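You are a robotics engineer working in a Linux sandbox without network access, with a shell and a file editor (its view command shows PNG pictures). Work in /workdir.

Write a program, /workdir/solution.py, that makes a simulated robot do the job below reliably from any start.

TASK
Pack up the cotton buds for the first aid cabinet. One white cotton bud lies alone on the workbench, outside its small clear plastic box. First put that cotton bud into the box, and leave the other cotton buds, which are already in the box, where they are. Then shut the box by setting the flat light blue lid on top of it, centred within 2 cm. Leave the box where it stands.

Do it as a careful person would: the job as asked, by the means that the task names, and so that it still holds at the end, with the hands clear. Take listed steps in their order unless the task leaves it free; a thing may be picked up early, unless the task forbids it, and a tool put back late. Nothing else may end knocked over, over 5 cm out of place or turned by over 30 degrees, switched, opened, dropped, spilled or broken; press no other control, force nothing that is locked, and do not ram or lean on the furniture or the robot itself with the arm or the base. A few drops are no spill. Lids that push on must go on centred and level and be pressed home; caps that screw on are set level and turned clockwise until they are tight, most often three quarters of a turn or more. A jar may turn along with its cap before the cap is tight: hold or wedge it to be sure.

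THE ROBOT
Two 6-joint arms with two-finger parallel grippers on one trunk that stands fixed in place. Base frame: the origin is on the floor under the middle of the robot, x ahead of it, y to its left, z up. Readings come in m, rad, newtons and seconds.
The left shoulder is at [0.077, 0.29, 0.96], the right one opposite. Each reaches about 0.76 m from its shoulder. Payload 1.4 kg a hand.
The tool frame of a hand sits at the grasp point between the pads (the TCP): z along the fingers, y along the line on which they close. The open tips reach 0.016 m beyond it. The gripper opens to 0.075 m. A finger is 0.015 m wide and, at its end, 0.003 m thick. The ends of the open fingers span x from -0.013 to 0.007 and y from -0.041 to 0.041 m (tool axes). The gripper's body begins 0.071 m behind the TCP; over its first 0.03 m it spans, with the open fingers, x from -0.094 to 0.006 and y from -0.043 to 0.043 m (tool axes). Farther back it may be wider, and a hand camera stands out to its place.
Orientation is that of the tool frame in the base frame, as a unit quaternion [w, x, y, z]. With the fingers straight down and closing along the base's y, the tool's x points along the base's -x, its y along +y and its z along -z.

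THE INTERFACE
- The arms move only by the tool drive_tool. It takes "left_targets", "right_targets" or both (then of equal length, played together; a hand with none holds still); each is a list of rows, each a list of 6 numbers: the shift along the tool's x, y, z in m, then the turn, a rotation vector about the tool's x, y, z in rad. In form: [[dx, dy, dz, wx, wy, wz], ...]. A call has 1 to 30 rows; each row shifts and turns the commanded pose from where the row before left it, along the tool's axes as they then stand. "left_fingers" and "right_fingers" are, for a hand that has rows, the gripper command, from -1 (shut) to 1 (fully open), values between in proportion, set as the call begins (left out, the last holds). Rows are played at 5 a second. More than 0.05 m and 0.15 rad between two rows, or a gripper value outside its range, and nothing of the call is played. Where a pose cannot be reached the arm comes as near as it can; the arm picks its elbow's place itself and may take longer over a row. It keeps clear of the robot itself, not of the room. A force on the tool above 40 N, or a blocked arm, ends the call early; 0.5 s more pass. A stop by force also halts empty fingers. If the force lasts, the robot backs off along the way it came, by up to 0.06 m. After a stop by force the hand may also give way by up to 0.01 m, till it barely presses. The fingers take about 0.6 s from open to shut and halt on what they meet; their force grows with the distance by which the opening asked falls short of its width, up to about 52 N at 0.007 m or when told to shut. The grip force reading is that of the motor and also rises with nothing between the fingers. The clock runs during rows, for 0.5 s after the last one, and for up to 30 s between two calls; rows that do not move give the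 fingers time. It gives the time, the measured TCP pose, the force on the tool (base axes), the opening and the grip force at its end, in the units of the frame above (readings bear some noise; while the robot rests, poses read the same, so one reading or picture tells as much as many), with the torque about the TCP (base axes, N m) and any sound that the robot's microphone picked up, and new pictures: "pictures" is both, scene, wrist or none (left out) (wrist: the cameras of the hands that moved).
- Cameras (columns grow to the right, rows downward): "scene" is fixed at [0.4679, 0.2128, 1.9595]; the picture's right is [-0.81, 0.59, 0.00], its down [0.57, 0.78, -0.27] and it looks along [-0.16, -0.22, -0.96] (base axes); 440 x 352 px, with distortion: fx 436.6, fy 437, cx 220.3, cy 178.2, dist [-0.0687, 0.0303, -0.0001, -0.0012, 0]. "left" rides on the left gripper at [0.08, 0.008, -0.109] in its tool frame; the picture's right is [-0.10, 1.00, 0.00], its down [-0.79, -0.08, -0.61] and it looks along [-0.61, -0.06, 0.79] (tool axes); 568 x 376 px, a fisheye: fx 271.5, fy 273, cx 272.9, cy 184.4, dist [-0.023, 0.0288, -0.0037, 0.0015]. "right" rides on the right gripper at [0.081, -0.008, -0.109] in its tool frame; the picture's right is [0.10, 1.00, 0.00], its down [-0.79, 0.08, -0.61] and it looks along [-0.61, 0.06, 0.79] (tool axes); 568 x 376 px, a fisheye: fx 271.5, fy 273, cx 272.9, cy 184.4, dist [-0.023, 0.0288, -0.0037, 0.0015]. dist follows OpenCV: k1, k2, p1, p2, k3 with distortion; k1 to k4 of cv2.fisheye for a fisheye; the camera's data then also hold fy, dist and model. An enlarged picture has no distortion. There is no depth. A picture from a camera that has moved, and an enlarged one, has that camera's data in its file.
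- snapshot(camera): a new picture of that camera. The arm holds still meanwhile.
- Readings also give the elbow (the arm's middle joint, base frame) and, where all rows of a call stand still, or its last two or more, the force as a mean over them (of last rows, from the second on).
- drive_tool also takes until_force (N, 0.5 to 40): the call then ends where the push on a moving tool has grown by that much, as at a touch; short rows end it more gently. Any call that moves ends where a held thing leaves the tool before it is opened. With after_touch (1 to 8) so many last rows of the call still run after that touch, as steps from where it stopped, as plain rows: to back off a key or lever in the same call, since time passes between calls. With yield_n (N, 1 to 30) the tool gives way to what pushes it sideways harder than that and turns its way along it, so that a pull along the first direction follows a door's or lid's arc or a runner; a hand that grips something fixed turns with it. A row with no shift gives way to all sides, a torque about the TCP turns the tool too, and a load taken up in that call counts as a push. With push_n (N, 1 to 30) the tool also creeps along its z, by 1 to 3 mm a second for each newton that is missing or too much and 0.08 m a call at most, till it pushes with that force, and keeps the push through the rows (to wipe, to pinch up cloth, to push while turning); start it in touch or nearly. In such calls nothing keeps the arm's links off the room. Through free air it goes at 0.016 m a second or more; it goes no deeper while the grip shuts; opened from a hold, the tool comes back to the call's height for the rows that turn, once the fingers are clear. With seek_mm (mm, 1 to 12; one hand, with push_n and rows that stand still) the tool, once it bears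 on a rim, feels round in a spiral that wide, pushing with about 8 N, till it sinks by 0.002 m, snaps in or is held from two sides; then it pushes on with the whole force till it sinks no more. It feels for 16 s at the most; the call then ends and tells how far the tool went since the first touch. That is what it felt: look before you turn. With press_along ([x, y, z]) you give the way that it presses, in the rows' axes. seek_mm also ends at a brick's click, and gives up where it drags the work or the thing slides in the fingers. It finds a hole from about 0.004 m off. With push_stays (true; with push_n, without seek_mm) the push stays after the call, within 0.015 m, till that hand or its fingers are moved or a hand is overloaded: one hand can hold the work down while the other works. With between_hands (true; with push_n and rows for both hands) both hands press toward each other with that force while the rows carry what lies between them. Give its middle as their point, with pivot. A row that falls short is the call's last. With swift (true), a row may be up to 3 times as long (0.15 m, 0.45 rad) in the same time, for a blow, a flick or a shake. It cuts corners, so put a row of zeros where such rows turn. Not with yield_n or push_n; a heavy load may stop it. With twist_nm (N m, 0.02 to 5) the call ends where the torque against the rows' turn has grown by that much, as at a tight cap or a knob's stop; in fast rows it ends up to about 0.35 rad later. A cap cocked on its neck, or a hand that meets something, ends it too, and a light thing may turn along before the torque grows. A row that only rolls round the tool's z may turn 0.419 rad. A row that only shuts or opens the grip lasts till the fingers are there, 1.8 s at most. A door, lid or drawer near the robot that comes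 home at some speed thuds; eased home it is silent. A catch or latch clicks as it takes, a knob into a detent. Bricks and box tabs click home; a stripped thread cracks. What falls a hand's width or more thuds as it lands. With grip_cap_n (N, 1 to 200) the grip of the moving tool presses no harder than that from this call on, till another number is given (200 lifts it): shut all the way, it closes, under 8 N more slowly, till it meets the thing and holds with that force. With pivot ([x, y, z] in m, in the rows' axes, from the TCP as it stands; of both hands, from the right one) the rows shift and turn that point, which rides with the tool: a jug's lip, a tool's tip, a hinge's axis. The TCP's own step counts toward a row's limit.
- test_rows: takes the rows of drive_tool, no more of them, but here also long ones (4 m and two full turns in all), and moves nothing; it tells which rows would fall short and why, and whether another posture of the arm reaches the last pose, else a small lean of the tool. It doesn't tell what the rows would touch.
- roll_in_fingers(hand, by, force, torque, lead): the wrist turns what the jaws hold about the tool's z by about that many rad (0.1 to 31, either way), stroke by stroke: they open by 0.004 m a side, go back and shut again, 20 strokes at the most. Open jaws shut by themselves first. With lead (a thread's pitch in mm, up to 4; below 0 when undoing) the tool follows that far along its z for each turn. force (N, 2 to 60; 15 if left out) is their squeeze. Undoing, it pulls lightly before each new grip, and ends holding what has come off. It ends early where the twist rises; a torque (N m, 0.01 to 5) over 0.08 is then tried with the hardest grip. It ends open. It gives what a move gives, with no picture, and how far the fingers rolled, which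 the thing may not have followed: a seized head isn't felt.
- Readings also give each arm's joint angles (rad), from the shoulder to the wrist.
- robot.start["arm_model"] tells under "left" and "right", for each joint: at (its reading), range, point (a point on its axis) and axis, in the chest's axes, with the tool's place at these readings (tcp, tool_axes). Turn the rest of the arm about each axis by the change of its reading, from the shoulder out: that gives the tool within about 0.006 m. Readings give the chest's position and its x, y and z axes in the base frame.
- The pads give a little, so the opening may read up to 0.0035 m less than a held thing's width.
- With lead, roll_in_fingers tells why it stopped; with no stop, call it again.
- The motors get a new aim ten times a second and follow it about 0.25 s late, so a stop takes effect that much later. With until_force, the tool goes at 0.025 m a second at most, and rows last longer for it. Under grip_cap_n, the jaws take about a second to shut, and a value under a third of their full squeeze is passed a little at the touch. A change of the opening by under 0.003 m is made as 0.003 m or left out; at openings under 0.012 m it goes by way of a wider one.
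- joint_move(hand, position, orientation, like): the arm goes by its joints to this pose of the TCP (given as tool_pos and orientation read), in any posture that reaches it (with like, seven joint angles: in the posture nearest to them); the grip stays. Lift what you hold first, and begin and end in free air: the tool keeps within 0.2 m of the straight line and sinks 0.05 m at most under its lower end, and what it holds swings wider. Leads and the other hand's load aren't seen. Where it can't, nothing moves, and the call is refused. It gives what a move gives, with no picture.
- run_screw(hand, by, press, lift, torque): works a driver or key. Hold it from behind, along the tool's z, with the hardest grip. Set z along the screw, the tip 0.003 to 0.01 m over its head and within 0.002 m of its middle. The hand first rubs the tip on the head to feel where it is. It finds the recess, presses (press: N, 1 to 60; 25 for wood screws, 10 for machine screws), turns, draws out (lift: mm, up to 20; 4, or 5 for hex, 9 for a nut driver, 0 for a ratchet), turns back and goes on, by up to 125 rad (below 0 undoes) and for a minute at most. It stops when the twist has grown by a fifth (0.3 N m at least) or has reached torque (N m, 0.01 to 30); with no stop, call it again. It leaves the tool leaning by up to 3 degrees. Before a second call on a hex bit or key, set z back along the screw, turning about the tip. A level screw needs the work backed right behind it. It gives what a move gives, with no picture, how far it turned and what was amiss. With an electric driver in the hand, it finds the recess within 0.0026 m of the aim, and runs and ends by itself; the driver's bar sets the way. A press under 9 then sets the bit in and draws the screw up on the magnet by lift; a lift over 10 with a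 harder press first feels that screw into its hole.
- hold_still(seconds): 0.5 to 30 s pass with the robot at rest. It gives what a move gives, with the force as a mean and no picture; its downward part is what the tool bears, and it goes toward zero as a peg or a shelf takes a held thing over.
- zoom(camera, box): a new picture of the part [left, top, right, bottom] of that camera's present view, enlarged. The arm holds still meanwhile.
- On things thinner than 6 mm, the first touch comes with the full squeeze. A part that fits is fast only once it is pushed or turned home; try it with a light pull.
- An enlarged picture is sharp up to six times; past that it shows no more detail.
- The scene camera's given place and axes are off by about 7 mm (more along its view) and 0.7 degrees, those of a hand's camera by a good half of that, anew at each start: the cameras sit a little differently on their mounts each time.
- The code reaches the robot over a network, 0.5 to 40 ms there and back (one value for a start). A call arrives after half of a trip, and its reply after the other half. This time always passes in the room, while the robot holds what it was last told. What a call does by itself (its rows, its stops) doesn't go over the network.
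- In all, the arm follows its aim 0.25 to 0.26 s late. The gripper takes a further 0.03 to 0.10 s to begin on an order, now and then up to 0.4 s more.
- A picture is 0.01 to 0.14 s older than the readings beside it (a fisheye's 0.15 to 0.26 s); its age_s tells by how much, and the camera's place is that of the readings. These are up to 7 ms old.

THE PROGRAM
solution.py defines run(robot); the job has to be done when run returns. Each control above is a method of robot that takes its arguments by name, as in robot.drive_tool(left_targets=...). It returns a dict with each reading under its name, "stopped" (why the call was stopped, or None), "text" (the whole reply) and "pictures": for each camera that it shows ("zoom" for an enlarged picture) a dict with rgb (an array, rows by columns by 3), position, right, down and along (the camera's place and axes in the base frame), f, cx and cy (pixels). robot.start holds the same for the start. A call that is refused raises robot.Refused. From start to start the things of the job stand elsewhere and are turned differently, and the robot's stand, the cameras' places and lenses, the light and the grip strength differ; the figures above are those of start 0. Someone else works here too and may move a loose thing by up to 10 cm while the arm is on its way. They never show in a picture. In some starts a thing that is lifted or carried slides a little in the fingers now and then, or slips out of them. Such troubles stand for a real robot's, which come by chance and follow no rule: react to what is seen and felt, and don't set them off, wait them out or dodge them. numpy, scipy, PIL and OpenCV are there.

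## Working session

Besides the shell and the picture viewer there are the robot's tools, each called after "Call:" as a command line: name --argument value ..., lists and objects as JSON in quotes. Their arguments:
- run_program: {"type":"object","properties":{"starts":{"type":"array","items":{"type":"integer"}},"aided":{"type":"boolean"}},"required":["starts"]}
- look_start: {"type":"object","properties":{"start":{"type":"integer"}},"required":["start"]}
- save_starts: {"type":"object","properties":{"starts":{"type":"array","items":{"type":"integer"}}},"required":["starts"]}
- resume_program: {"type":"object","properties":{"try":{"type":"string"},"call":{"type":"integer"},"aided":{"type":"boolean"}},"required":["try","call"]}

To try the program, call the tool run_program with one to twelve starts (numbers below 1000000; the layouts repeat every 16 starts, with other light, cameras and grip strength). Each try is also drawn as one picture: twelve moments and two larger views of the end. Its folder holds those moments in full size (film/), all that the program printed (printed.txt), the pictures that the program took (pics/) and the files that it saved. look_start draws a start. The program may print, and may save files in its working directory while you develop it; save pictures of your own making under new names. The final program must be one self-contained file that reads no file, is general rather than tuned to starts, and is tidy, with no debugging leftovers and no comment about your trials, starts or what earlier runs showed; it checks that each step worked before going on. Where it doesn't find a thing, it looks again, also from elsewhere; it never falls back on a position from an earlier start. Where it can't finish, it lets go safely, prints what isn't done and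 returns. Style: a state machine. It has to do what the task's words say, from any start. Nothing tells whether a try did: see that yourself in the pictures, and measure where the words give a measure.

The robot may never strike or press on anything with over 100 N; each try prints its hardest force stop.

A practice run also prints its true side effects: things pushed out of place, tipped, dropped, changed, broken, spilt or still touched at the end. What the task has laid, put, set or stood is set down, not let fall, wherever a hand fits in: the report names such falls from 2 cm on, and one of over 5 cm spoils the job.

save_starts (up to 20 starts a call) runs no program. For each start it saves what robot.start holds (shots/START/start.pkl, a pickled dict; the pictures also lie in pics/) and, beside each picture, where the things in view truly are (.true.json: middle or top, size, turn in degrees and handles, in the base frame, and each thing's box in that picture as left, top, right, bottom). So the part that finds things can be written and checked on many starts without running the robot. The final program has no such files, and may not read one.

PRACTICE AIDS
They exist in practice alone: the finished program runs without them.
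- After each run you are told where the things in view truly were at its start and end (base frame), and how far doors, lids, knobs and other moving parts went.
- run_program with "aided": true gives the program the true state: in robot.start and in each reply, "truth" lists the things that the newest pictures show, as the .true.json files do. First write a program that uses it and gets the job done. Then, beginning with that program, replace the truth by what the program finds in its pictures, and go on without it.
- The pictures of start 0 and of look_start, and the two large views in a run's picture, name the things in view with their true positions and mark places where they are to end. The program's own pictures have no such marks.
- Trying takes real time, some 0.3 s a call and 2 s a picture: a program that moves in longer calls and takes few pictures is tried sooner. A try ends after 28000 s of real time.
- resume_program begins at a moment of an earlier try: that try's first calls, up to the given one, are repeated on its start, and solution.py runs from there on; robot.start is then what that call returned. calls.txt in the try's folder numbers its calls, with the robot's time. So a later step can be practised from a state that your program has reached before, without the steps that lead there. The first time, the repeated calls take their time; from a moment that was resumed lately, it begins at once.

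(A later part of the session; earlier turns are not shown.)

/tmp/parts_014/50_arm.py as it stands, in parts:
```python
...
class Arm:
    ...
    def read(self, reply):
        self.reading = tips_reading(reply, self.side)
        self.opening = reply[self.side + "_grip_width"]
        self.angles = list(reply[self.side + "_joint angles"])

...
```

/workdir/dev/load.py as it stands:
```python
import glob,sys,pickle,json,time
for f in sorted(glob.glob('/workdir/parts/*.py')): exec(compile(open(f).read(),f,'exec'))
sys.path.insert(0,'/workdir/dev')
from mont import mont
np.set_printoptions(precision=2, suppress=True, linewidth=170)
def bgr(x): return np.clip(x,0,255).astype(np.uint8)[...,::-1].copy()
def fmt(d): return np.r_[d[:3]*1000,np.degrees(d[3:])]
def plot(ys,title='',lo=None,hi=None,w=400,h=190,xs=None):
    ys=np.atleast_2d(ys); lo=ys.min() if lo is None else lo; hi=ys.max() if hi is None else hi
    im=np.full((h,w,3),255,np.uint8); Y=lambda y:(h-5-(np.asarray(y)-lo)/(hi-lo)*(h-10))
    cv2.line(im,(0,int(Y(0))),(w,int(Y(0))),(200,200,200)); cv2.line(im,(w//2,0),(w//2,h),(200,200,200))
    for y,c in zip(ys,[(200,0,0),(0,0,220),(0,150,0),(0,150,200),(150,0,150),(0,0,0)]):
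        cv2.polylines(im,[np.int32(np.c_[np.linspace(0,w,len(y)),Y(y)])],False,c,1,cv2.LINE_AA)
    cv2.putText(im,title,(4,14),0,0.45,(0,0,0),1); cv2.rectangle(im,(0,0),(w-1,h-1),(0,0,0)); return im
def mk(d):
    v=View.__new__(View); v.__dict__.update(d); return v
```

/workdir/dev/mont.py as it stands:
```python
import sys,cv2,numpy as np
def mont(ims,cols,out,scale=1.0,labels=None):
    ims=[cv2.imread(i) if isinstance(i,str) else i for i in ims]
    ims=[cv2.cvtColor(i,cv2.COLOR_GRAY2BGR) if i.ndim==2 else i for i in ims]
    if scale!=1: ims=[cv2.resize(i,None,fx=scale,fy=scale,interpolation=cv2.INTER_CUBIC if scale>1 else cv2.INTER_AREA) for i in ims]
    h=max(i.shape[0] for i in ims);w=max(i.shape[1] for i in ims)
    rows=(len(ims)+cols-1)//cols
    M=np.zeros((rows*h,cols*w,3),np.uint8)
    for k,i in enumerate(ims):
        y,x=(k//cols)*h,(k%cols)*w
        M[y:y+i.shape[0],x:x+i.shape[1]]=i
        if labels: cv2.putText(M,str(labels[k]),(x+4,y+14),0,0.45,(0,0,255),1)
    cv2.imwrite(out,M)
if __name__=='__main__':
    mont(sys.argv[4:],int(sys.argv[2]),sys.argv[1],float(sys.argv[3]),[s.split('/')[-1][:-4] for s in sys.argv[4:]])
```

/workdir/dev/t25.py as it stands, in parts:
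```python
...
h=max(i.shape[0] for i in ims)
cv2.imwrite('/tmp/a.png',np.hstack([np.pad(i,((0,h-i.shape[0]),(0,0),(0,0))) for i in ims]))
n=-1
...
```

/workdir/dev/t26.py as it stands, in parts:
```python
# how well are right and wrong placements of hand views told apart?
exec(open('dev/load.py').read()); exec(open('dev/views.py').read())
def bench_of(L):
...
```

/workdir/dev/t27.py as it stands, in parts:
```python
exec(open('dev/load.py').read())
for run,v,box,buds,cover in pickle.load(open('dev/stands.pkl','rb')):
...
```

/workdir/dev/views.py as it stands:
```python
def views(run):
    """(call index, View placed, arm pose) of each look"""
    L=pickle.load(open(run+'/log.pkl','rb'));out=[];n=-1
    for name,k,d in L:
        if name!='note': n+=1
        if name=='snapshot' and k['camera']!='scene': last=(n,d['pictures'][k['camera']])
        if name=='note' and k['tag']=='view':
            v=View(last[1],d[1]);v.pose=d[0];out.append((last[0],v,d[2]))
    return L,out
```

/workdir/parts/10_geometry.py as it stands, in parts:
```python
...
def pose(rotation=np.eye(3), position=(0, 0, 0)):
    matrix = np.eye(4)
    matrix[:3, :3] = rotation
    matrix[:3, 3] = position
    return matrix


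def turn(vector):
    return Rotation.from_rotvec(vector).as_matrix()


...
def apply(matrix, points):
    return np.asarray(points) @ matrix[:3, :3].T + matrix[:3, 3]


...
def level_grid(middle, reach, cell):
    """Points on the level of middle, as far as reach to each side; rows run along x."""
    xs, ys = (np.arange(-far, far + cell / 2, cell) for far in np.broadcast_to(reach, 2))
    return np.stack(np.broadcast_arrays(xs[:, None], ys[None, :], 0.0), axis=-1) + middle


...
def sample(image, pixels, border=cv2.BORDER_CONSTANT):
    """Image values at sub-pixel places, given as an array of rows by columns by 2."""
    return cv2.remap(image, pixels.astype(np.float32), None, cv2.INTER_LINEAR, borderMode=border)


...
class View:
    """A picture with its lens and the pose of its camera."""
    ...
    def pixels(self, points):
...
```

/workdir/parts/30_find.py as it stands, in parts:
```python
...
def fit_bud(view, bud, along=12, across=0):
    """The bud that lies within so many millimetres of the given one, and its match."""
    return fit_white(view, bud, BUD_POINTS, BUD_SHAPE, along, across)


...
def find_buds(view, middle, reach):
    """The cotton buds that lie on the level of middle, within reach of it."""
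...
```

```bash
cd /workdir && cat > dev/sv.py <<'EOF'
"""surveys of a run with the truth beside them"""
import sys,pickle,re,numpy as np
run=sys.argv[1];lo=int(sys.argv[2]) if len(sys.argv)>2 else 0;hi=int(sys.argv[3]) if len(sys.argv)>3 else 9999
L=pickle.load(open('runs/'+run+'/log.pkl','rb'));n=-1;ev=[]
for name,k,d in L:
    if name!='note': n+=1
    if name=='snapshot' and k['camera']=='scene' and 'truth' in d:
        t=d['truth'];t=t if isinstance(t,list) else t['things']
        f=lambda x:'%s y%.0f t%s'%([int(round(c*1000)) for c in x['centre']],x.get('yaw',0),x.get('tilt'))
        buds=[x for x in t if x['name']=='cotton bud' and abs(x['centre'][2]-0.784)>0.0005]
        ev.append((n-.5,'TRUE '+'; '.join(x['name'][-4:]+' '+f(x) for x in buds+[x for x in t if x['name'] in('cotton bud box','cotton bud box lid','bandage roll')])))
for l in open('runs/'+run+'/out.txt'):
    if re.search(sys.argv[4] if len(sys.argv)>4 else r'  h |TROUBLE|== look_a|  grip|white',l):
        l=re.sub(r'\s+',' ',l).replace('array(','').replace('[ ','[');l=re.sub(r'(\.\d)\d+',r'\1',l) if '  white' not in l and ' white' not in l else l
        ev.append((int(l[1:].split()[0]),l[:260]))
for n,l in sorted(ev,key=lambda e:e[0]):
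    if lo<=n<=hi: print(l)
EOF
python dev/sv.py 016_start15 30 130; echo; python dev/sv.py 016_start0 45 110; echo;  python dev/sv.py 016_start12 45 110
```

```text
[32 34s] white 0.96 960 [-0.12 -0.54 -0.56] 
[35 40s] TROUBLE DROPPED on purpose 
TRUE  bud [425, 6, 790] y-73 t0;  box [430, -120, 791] y-90 t0;  lid [457, 7, 784] y0 t0
[55 55s] h 0.7 lid [446.8 -7.2 771.0 -0. 0. 0.0] box [420.6 -135.2 763.9 0. 0. 90.1] row 42.2 boxed [21.3, 15.3, 9.2, -2.8, -8.8, -14.8, -20.9] loose [[415.3, -7.9, 773.3, 0. , 0. , -72.6]), [704.2, 94.9, 766.2 , 0. , 0. , 84.4])] 
[55 55s] grip left yaw -73 -> -90 lean 35 slide 0 cpu 0.3 
[58 62s] white 0.33 2535 [7.77 -1.35 0.44] 
[58 62s] TROUBLE the cotton bud is no longer where it was 
TRUE  bud [425, 6, 790] y-73 t0;  box [430, -120, 791] y-90 t0;  lid [457, 7, 784] y0 t0
[72 68s] h 0.7 lid [446.8 -7.2 770.8 -0. 0. 0.0] box [420.6 -135.3 763.9 0. 0. 90.2 ] row 42.2 boxed [21.3, 15.3, 9.2, -2.8, -8.8, -14.8, -20.9] loose [[415.3, -7.8 , 773.1, 0. , 0. , -72.5])] 
[72 68s] grip left yaw -73 -> -90 lean 30 slide 0 cpu 0.2 
[75 76s] white 0.27 2535 [9.52 -1.58 0.94] 
[75 76s] TROUBLE the cotton bud is no longer where it was 
TRUE  bud [425, 6, 790] y-73 t0;  box [430, -120, 791] y-90 t0;  lid [457, 7, 784] y0 t0
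[89 82s] h 0.7 lid [446.7 -7.2 771.1 -0. 0. 0.0] box [420.6 -135.3 763.9 0. 0. 90.1] row 42.2 boxed [21.3, 15.3, 9.2, -2.8, -8.8, -14.8, -20.9] loose [[415.2, -7.7 , 773.4, 0. , 0. , -72.5])] 
[89 82s] grip right yaw 107 -> 90 lean 30 slide 0 cpu 0.2 
[95 90s] white 0.23 2535 [2.38 0.86 0.48] 
[95 90s] TROUBLE the cotton bud is no longer where it was 
TRUE  bud [425, 6, 790] y-73 t0;  box [430, -120, 791] y-90 t0;  lid [457, 7, 784] y0 t0
[109 100s] == look_around 
[127 121s] h 0.7 lid [446.8 -7.2 771.1 -0. 0. 0.0] box [423.4 -136.8 763.9 0. 0. 88.0] row 49.2 boxed [24.8, 18.6, 12.8, 0.4, -5.4, -11.6, -17.7, -24.3] loose [] 
[127 121s] grip right yaw 0 -> 88 lean 25 slide 0 cpu 1.7 

[48 40s] white 0.96 960 [-1.31 0.42 1.02] 
[52 46s] white 0.97 960 [0.45 -0.56 -0.13] 
[55 53s] TROUBLE DROPPED on purpose 
TRUE  bud [441, -67, 800] y-81 t17;  box [430, -120, 791] y-90 t0;  lid [469, -6, 784] y0 t0
[75 69s] == look_around 
[89 86s] h 0.7 lid [454.9 -13.4 777.5 0. 0. -0.5] box [414.6 -129.8 770.4 0. 0. 89.4] row 42.6 boxed [8.3, -3.8, -9.9, 14.4, 20.5, -22.1] loose [[432.0, -97.9, 792.8, 8.3, 12.0, -69.0])] 
[89 86s] grip left yaw -69 -> -91 lean 35 slide 0 cpu 0.2 
[92 90s] white 0.51 2535 [14.21 -3.31 -6.16] 
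[92 90s] TROUBLE the cotton bud is no longer where it was 
TRUE  bud [441, -67, 800] y-81 t17;  box [430, -120, 791] y-90 t0;  lid [469, -6, 784] y0 t0
[106 97s] h 0.7 lid [454.9 -13.4 777.9 0. 0. -0.5] box [414.8 -127.6 770.4 0. 0. 89.3] row 42.2 boxed [21.5, 15.5, 9.4, -2.6, -8.5, -14.6, -20.7] loose [] 
[106 97s] grip left yaw -1 -> -91 lean 35 slide 0 cpu 1.1 

[46 37s] white 0.92 960 [-1.1 -0.08 -0.23] 
[50 43s] white 0.98 960 [0.37 -0.66 0.4 ] 
[53 52s] TROUBLE DROPPED on purpose 
TRUE  bud [432, -41, 799] y-86 t18;  box [430, -70, 791] y-90 t0;  lid [541, 116, 784] y0 t0
[72 68s] h 0.7 lid [547. 112.4 788.4 -0. -0. 0.0] box [436.2 -74.0 781.1 0. 0. 90.0] row 42.3 boxed [21.7, 15.7, 9.6, -14.5, -20.5, -8.6] loose [[437.3, -45.0, 800.6, 15.3, 16.4, -85.0])] 
[72 68s] grip right yaw 94 -> 90 lean 15 slide 0 cpu 0.2 
[78 76s] white 0.84 2535 [0.66 -0.47 0.31] 
[81 81s] white 0.86 2535 [0.06 0.01 0.04] 
[85 86s] white 0.60 960 [-3.56 -1.29 -4.38] 
[85 86s] TROUBLE the cotton bud is not between the fingers 
TRUE  bud [432, -41, 799] y-86 t18;  box [430, -70, 791] y-90 t0;  lid [541, 116, 784] y0 t0
[98 93s] h 0.7 lid [547.0 112.4 788.3 -0. -0. 0.0] box [436.4 -73.6 781.1 0. 0. 89.9] row 42.3 boxed [21.7, 15.7, 9.6, -14.5, -20.5, -2.5, -8.6] loose [] 
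[98 93s] grip left yaw 0 -> -90 lean 35 slide 24 cpu 0.9 
```

```bash
cd /workdir && cat > dev/t28.py <<'EOF'
exec(open('dev/load.py').read()); exec(open('dev/views.py').read())
ims=[]
for run,cs in (('016_start15',(58,95)),('016_start0',(92,)),('016_start12',(78,81,85))):
    L,V=views('runs/'+run); V={c:v for c,v,_ in V}
    ims+=[bgr(V[c].rgb)[0:300,84:484] for c in cs]
top=np.vstack([np.hstack(ims[:3]),np.hstack(ims[3:])])
ims=[]
for run,ks in (('016_start15',(4,5,6)),('016_start0',(2,3,4)),('016_start12',(2,3))):
    L=pickle.load(open('runs/'+run+'/log.pkl','rb'))
    R=[d for n,k,d in L if n=='note' and k['tag']=='rim']
    for k in ks:
        v,box,_=R[k]; v=mk(v); g=apply(box,level_grid((0,0,0.0043),(0.07,0.03725),0.0005))
        im=bgr(sample(v.rgb,v.pixels(g))); cv2.putText(im,run[9:]+' %d'%k,(4,14),0,0.5,(255,0,0),1); ims.append(im)
b=np.hstack(ims)
cv2.imwrite('/tmp/a.png',np.vstack([top,b[:,:1200]]))
EOF
python dev/t28.py
```

```text
(no output)
```

View /tmp/a.png

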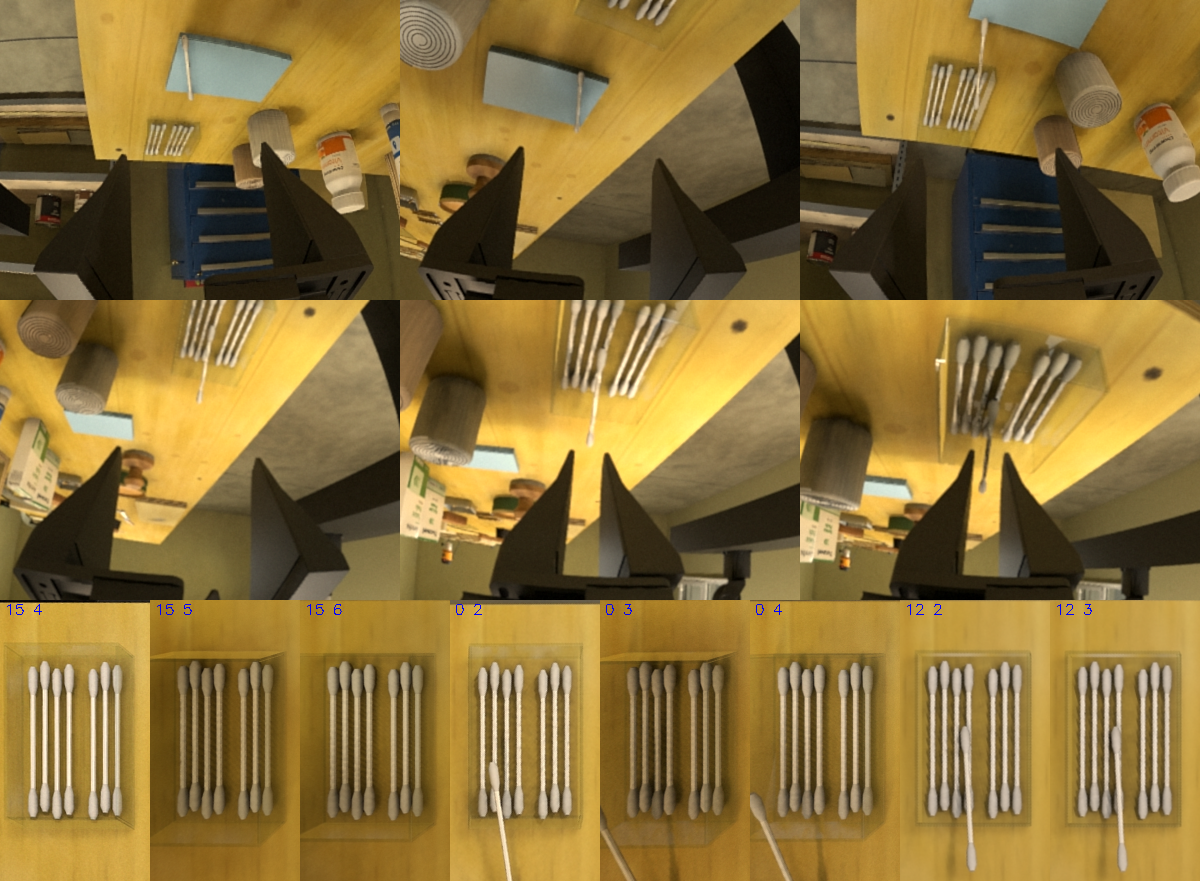

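```bash
cd /workdir && python dev/sv.py 016_start13 76 270 '  h |TROUBLE|==|  grip' | grep -v "== survey\|== decide\|== recover"; echo; python dev/sv.py 016_start14 76 150 '  h |TROUBLE|== look_a|  grip'; python dev/sv.py 016_start14 470 600 '  h |TROUBLE|== look_a|  grip|== give';echo; python dev/sv.py 016_start7 60 190 '  h |TROUBLE|== look_a|  grip|  way'
```

```text
TRUE  box [430, -120, 791] y-90 t0;  lid [523, 99, 784] y0 t0
[94 91s] h 0.7 lid [517.0 101.3 773.6 -0. 0. 0.1] box [424.5 -118.2 765.6 0. 0. 90.2] row 42.2 boxed [21.3, 15.3, 9.2, 3.1, -3.2, -8.9, -14.9, -20.9] loose [] 
[94 91s] == pick_lid 
[94 91s] grip left yaw 0 -> -90 lean 35 slide 32 cpu 0.7 
[109 115s] == carry_lid 
[112 128s] TROUBLE DROPPED on purpose 
TRUE  box [430, -120, 791] y-90 t0;  lid [437, -86, 803] y-78 t10
[126 136s] h 0.7 lid [432.1 -84.0 795.6 -0.4 11.0 101.4] box None row 0.0 boxed [] loose [] 
[126 136s] == pick_lid 
[126 136s] grip left yaw -78 -> 0 lean 30 slide 32 cpu 0.2 
TRUE  box [430, -120, 791] y-90 t0;  lid [526, 99, 784] y0 t0
[161 178s] h 0.7 lid [520.0 101.9 773.4 -0. 0. 0.2] box [424.2 -118.5 765.6 0. 0. 90.3 ] row 42.3 boxed [21.3, 15.3, 9.2, 3.1, -3.2, -8.9, -14.9, -20.9] loose [] 
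[161 178s] == pick_lid 
[161 178s] grip left yaw 0 -> -90 lean 35 slide 32 cpu 0.8 
[175 200s] == carry_lid 
[176 205s] == hook_lid 
[178 206s] TROUBLE the box is no longer where it was 
TRUE  box [430, -120, 791] y-90 t0;  lid [526, 100, 784] y0 t0
[198 227s] h 0.7 lid [520.1 102.9 773.1 -0. 0. 0.7] box [424.2 -118.4 765.6 0. 0. 90.3] row 42.3 boxed [21.3, 15.3, 9.3, 3.2, -3.1, -8.9, -14.9, -20.9] loose [] 
[198 227s] == pick_lid 
[198 227s] grip left yaw 1 -> -90 lean 35 slide 32 cpu 0.9 
[213 251s] == carry_lid 
[214 256s] == hook_lid 
[229 274s] == shut_lid 
[250 299s] == release_lid 
TRUE  box [437, -130, 791] y-90 t0;  lid [437, -131, 800] y-90 t0
[267 312s] h 0.7 lid [431.8 -129.4 789.5 -2.2 -0.3 90.2] box None row 0.0 boxed [] loose [] 
[267 312s] == report 

[78 88s] TROUBLE DROPPED on purpose 
TRUE  box [380, -120, 791] y-90 t0;  lid [383, -64, 799] y-71 t17
[92 96s] h 0.7 lid [395.0 -50.7 795.3 -3.2 18.5 107.0] box None row 0.0 boxed [] loose [[368.5, -100.9 , 797.4, 20.5, -19.4, 91.5])] 
[92 96s] grip left yaw -71 -> 0 lean 25 slide 0 cpu 0.3 
TRUE  box [381, -120, 791] y-92 t0;  lid [492, 69, 784] y-1 t0
[127 136s] h 0.7 lid [502.9 82.9 780.4 0. -0. -0.5] box [393.1 -106.9 773.4 0. 0. 89.0] row 41.9 boxed [21.4, 9.6, 2.8, -3.2, -8.6, -14.6, -20.6, 15.4] loose [] 
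[127 136s] grip left yaw -1 -> -91 lean 35 slide 16 cpu 0.7 
[474 502s] == look_around 
[499 533s] h 0.7 lid [392.2 -112.6 790.5 0.0 0.0 88.8] box None row 0.0 boxed [] loose [] 
[499 533s] TROUBLE the box is not to be seen 
TRUE  box [380, -123, 791] y-92 t0;  lid [380, -123, 800] y-92 t0
[511 538s] == look_around 
[536 570s] h 0.7 lid [392.2 -112.6 790.4 0.0 0.0 88.8] box None row 0.0 boxed [] loose [] 
[536 570s] TROUBLE the box is not to be seen 
TRUE  box [380, -123, 791] y-92 t0;  lid [380, -123, 800] y-92 t0
[548 575s] == look_around 
[573 607s] h 0.7 lid [392.2 -112.7 790.3 0.0 0.1 88.8] box None row 0.0 boxed [] loose [] 
[573 607s] TROUBLE the box is not to be seen 
[573 607s] == give_up 

[67 59s] h 0.7 lid [463.3 -11.2 797.2 -0. 0. -0.0] box [389.7 -130.9 790.0 0. 0. 89.7] row 42.3 boxed [21.4, 15.2, 9.2, 3.3, -2.8, -8.9, -14.9, -21.0] loose [] 
[67 59s] grip left yaw -0 -> -90 lean 30 slide -32 cpu 0.2 
[67 59s] way [0. 0. 0. 0. 0. 0.] 
[81 80s] way [-50. 50. 0. 0.2 0.0 44.8] 
[84 93s] TROUBLE DROPPED on purpose 
[86 97s] way [0. 0. 0. 0. 0. 0.] 
TRUE  box [380, -120, 791] y-90 t0;  lid [380, -112, 806] y-83 t0
[98 102s] h 0.7 lid [390.4 -122.4 821.6 -1.0 -0.5 97.3 ] box None row 0.0 boxed [] loose [] 
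[98 102s] grip left yaw -83 -> -0 lean 30 slide -32 cpu 0.3 
[98 102s] way [0. 0. 0. 0. 0. 0.] 
[114 124s] way [0. 0. 0. 0. 0. 0.] 
[120 137s] way [0. 0. 0. 0. 0. 0.] 
TRUE  box [377, -121, 791] y-87 t0;  lid [455, -1, 786] y0 t1
[133 141s] h 0.7 lid [465.1 -11.3 797.8 -0. -0. -0.4] box [386.7 -131.7 790.0 0. 0. -87.2] row 42.3 boxed [-20.7, -14.7, -8.6, 3.4, -2.7, 15.5, 9.5, 21.5] loose [] 
[133 141s] grip left yaw -0 -> -87 lean 30 slide 0 cpu 0.1 
[133 141s] way [0. 0. 0. 0. 0. 0.] 
[148 163s] way [0. 0. 0. 0. 0. 0.] 
[171 190s] way [0. 0. 0. 0. 0. 0.] 
TRUE  box [375, -125, 791] y-87 t0;  lid [374, -124, 800] y-87 t0
[183 195s] h 0.7 lid [384.0 -134.7 815.4 -1.1 -0.3 92.7 ] box None row 0.0 boxed [] loose [] 
```

View /workdir/runs/016_start7/film.png

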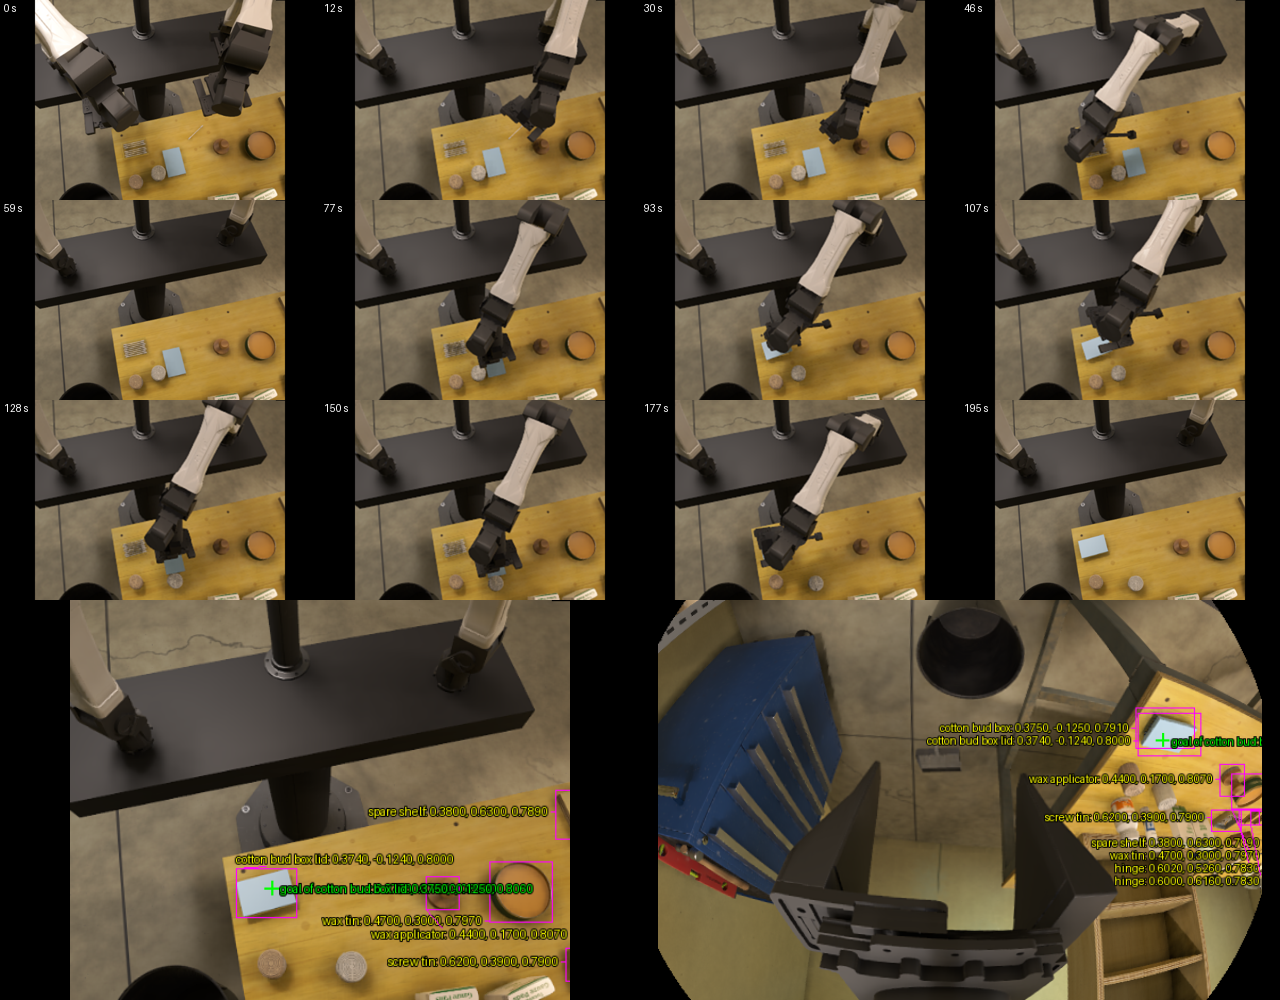

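```bash
cd /workdir && awk -F'[][ ]' '$2>=214 && $2<=250' runs/016_start13/out.txt | grep -v "look\|lid-goal" | sed 's/  */ /g; s/\[ /[/g' | sed -E 's/lid \[[^]]*\] d/lid d/; s/me \[[^]]*\] //' | cut -c1-150
```

```text
[214 256s] == hook_lid
[216 257s] lid d [0.03 -0.05 0.02 -0.05 0.23 -0.06] [1. 0.97 1. 0.7 ]
[216 257s] REL lid true [10. 2. 44.] bias [0.21 -0.01 -0.05] tilt 2 box [0.43, -0.12, 0.791] -90.0 0
[217 262s] glide [-14.49 1.27 -1.28 -5.3 -7.01 -0.85] err [-1.18 1.6 -4.13 0.27 0.31 0.07]
[218 263s] glide [1.18 -1.6 4.13 -0.27 -0.31 -0.07] err [0.11 0.41 -1.08 -0.1 0. 0.15]
[220 264s] lid d [0.08 0.01 0.02 -0.05 0.26 -0.07] [1. 1. 0.97 0.9 ]
[220 264s] REL lid true [-7. 3. 37.] bias [-0.68 -0.8 0.08] tilt 10 box [0.43, -0.12, 0.791] -90.0 0
[221 266s] glide [3.32 1.42 2.52 -0.28 0.09 -0.16] err [-1.38 -1.54 -0.2 -0.14 0.14 0.05]
[222 267s] glide [1.38 1.54 0.2 0.14 -0.14 -0.05] err [-1.73 1.29 -2.64 0.37 0.29 0.04]
[223 269s] glide [1.73 -1.29 2.64 -0.37 -0.29 -0.04] err [-0.81 -0.72 1.09 -0.03 0.19 -0.05]
[225 270s] lid d [-0.02 0.03 -0.01 0.03 -0.12 0.04] [1. 0.97 0.93 0.97]
[225 270s] REL lid true [-4. 4. 40.] bias [-0.45 -0.61 0.2 ] tilt 10 box [0.43, -0.12, 0.791] -90.0 0
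[226 272s] glide [0.16 0.25 -9.26 -0.01 0. -0.05] err [0.14 -1.55 3.2 -0.33 -0.42 -0.18]
[227 274s] glide [-0.14 1.55 -3.2 0.33 0.42 0.18] err [-0.73 0.32 0.12 0.26 0.3 0.22]
[229 274s] lid d [0.01 -0.05 0. -0.03 0.09 -0.04] [1. 0.97 0.97 0.87]
[229 274s] REL lid true [-4. 5. 31.] bias [-0.64 -0.33 0.57] tilt 10 box [0.43, -0.12, 0.791] -90.0 0
[229 274s] == shut_lid
[230 277s] glide [4.62 -5.21 -1.08 -0.07 -0.71 -0.02] err [-2.1 0.17 0.18 0.34 0.19 -0.21]
[232 277s] lid d [0. 0.03 -0.01 0.02 -0.03 0.02] [1. 0.97 0.93 0.93]
[232 277s] REL lid true [-2. 0. 30.] bias [-0.45 -0.67 0.46] tilt 10 box [0.43, -0.121, 0.791] -90.0 0
[233 280s] glide [2.48 -0.78 0.09 -0.2 -0.13 0.11] err [0.61 -0.91 1.05 -0.17 -0.18 -0.03]
[235 281s] lid d [-0.01 -0.01 -0. -0.01 -0. -0.02] [1. 1. 0.93 0.87]
[235 281s] REL lid true [0. 1. 31.] bias [0.68 -3.33 0.28] tilt 11 box [0.431, -0.123, 0.791] -90.0 0
[236 284s] glide [2.36 -1.53 -15.11 5.65 8.79 0.22] err [-0.28 -1.95 5.88 -0.52 -0.07 0.02]
[238 285s] lid d [-0.08 -0. -0.01 0.05 -0.31 0.09] [1. 1. 1. 0.6]
[238 285s] REL lid true [0. 0. 25.] bias [4.1 -5.72 0.41] tilt 1 box [0.434, -0.125, 0.791] -90.0 0
[239 287s] glide [0.81 -0.96 -8.02 0.34 0.84 -0.09] err [0.11 -1.4 7.53 -0.51 -0.2 -0.02]
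[241 288s] lid d [0.01 -0.04 -0.01 -0.02 0.1 -0.04] [0.97 1. 1. 0.9 ]
[241 288s] REL lid true [0. -1. 25.] bias [5.82 -7.23 0.06] tilt 1 box [0.435, -0.127, 0.791] -90.0 0
[242 291s] glide [0.28 0.05 8.58 -5.29 -9.06 0.44] err [-2.01 -0.25 -1.68 0.19 0.28 -0.1 ]
[244 292s] lid d [0.06 0.05 0.03 -0.04 0.19 -0.02] [1. 1. 0.93 0.87]
[244 292s] REL lid true [-3. 2. 28.] bias [5.45 -9.93 -0.01] tilt 10 box [0.436, -0.13, 0.791] -90.0 0
[245 295s] glide [2.64 -1. 2.49 -0.08 -0.45 -0.27] err [0.08 -0.02 0.53 -0.02 -0.02 0.16]
[247 295s] lid d [0. -0.03 -0.03 0. -0.01 -0.02] [1. 1. 0.93 0.93]
[247 295s] REL lid true [-1. 1. 31.] bias [5.48 -10.32 -0.52] tilt 11 box [0.436, -0.13, 0.791] -90.0 0
[248 299s] glide [1.95 -1.74 -14.45 5.89 8.72 -0.1 ] err [-0.18 0.37 -0.32 0.01 0. 0.09]
[250 299s] lid d [-0.12 0. 0.09 0.25 -0.35 0.04] [0.97 1. 0.97 0.9 ]
[250 299s] REL lid true [0. -1. 20.] bias [7.44 -10.27 -0.2 ] tilt 0 box [0.437, -0.13, 0.791] -90.0 0
[250 299s] == release_lid
```

```bash
cd /workdir && cat > dev/t29.py <<'EOF'
exec(open('dev/load.py').read()); exec(open('dev/views.py').read())
import re
def nums(s): return np.array(re.findall(r'-?\d+\.?\d*',s),float)
def P(a): return pose(turn(np.radians(a[3:6])),a[:3]/1000)
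def col(v,pts):
    c=np.median(sample(v.rgb,v.pixels(pts)[None])[0],axis=0); return '%3.0f %5.2f'%(c.min(),np.log((c[0]+8)/(c[2]+8)))
heads=np.array([[x,0,0] for x in (-.032,-.03,-.028,.028,.03,.032)]);stick=np.linspace((-.02,0,0),(.02,0,0),9)
for run in sorted(glob.glob('runs/01[46]_*')):
    L,V=views(run); out=open(run+'/out.txt').read().splitlines()
    l=[l for l in out if '   h 0.' in l][0]
    bud=P(nums(l.split('loose [')[1])); lid=P(nums(l.split('lid [')[1].split(']')[0]))
    n=[int(out[i-1][1:].split()[0]) for i,l in enumerate(out) if 'white' in l and ' 2535 ' in l][0]
    v=[v for c,v,_ in V if c==n][0]; b,m=fit_bud(v,bud,8,4)
    rv,box,_=[d for n,k,d in L if n=='note' and k['tag']=='rim'][0]; rv=mk(rv); bb=find_buds(rv,box[:3,3]+(0,0,.0043),.07)[0]
    sc=View([d for n,k,d in L if n=='snapshot'][0]['pictures']['scene'])
    g=apply(lid,level_grid((0,0,0),.015,.005).reshape(-1,3))
    print(run[5:].ljust(12),'hand head',col(v,apply(b,heads)),'stick',col(v,apply(b,stick)),'lid',col(v,g),'| scene head',col(rv,apply(bb,heads)),'stick',col(rv,apply(bb,stick)),'lid',col(sc,g))
EOF
python dev/t29.py
```

```text
014_start1   hand head 171  0.26 stick 169  0.34 lid 183 -0.10 | scene head 176  0.18 stick 192  0.19 lid 156 -0.12
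014_start10  hand head 129  0.23 stick 129  0.32 lid  19  0.67 | scene head 166  0.21 stick 184  0.22 lid 164 -0.10
014_start11  hand head 143  0.19 stick 136  0.31 lid 143 -0.16 | scene head 181  0.19 stick 194  0.21 lid 161 -0.11
014_start2   hand head 143  0.25 stick 142  0.32 lid  23  0.74 | scene head 176  0.18 stick 195  0.16 lid 159 -0.10
014_start3   hand head 132  0.24 stick 127  0.30 lid 139 -0.18 | scene head 158  0.18 stick 174  0.20 lid 141 -0.13
014_start5   hand head 153  0.28 stick 161  0.36 lid 189 -0.14 | scene head 187  0.22 stick 206  0.21 lid 192 -0.10
014_start6   hand head 116  0.25 stick 123  0.30 lid 128 -0.16 | scene head 197  0.17 stick 214  0.16 lid 170 -0.11
014_start9   hand head 153  0.24 stick 154  0.35 lid 168 -0.10 | scene head 152  0.22 stick 177  0.22 lid 160 -0.10
016_start0   hand head 135  0.24 stick 146  0.30 lid 154 -0.15 | scene head 173  0.21 stick 184  0.25 lid 175 -0.09
016_start12  hand head 138  0.23 stick 139  0.32 lid 129 -0.13 | scene head 169  0.17 stick 186  0.18 lid 144 -0.12
016_start13  hand head 157  0.22 stick 161  0.28 lid 161 -0.15 | scene head 206  0.18 stick 223  0.13 lid 190 -0.09
016_start14  hand head 126  0.22 stick 135  0.31 lid 110 -0.08 | scene head 150  0.16 stick 163  0.18 lid 131 -0.12
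016_start15  hand head 140  0.24 stick 145  0.29 lid 160 -0.15 | scene head 167  0.17 stick 188  0.19 lid 169 -0.14
016_start5   hand head 160  0.27 stick 164  0.35 lid 190 -0.14 | scene head 187  0.22 stick 206  0.21 lid 192 -0.10
016_start6   hand head 118  0.24 stick 125  0.29 lid 129 -0.16 | scene head 198  0.17 stick 210  0.17 lid 170 -0.11
016_start7   hand head 151  0.22 stick 144  0.32 lid 144 -0.13 | scene head 165  0.19 stick 182  0.21 lid 166 -0.11
```

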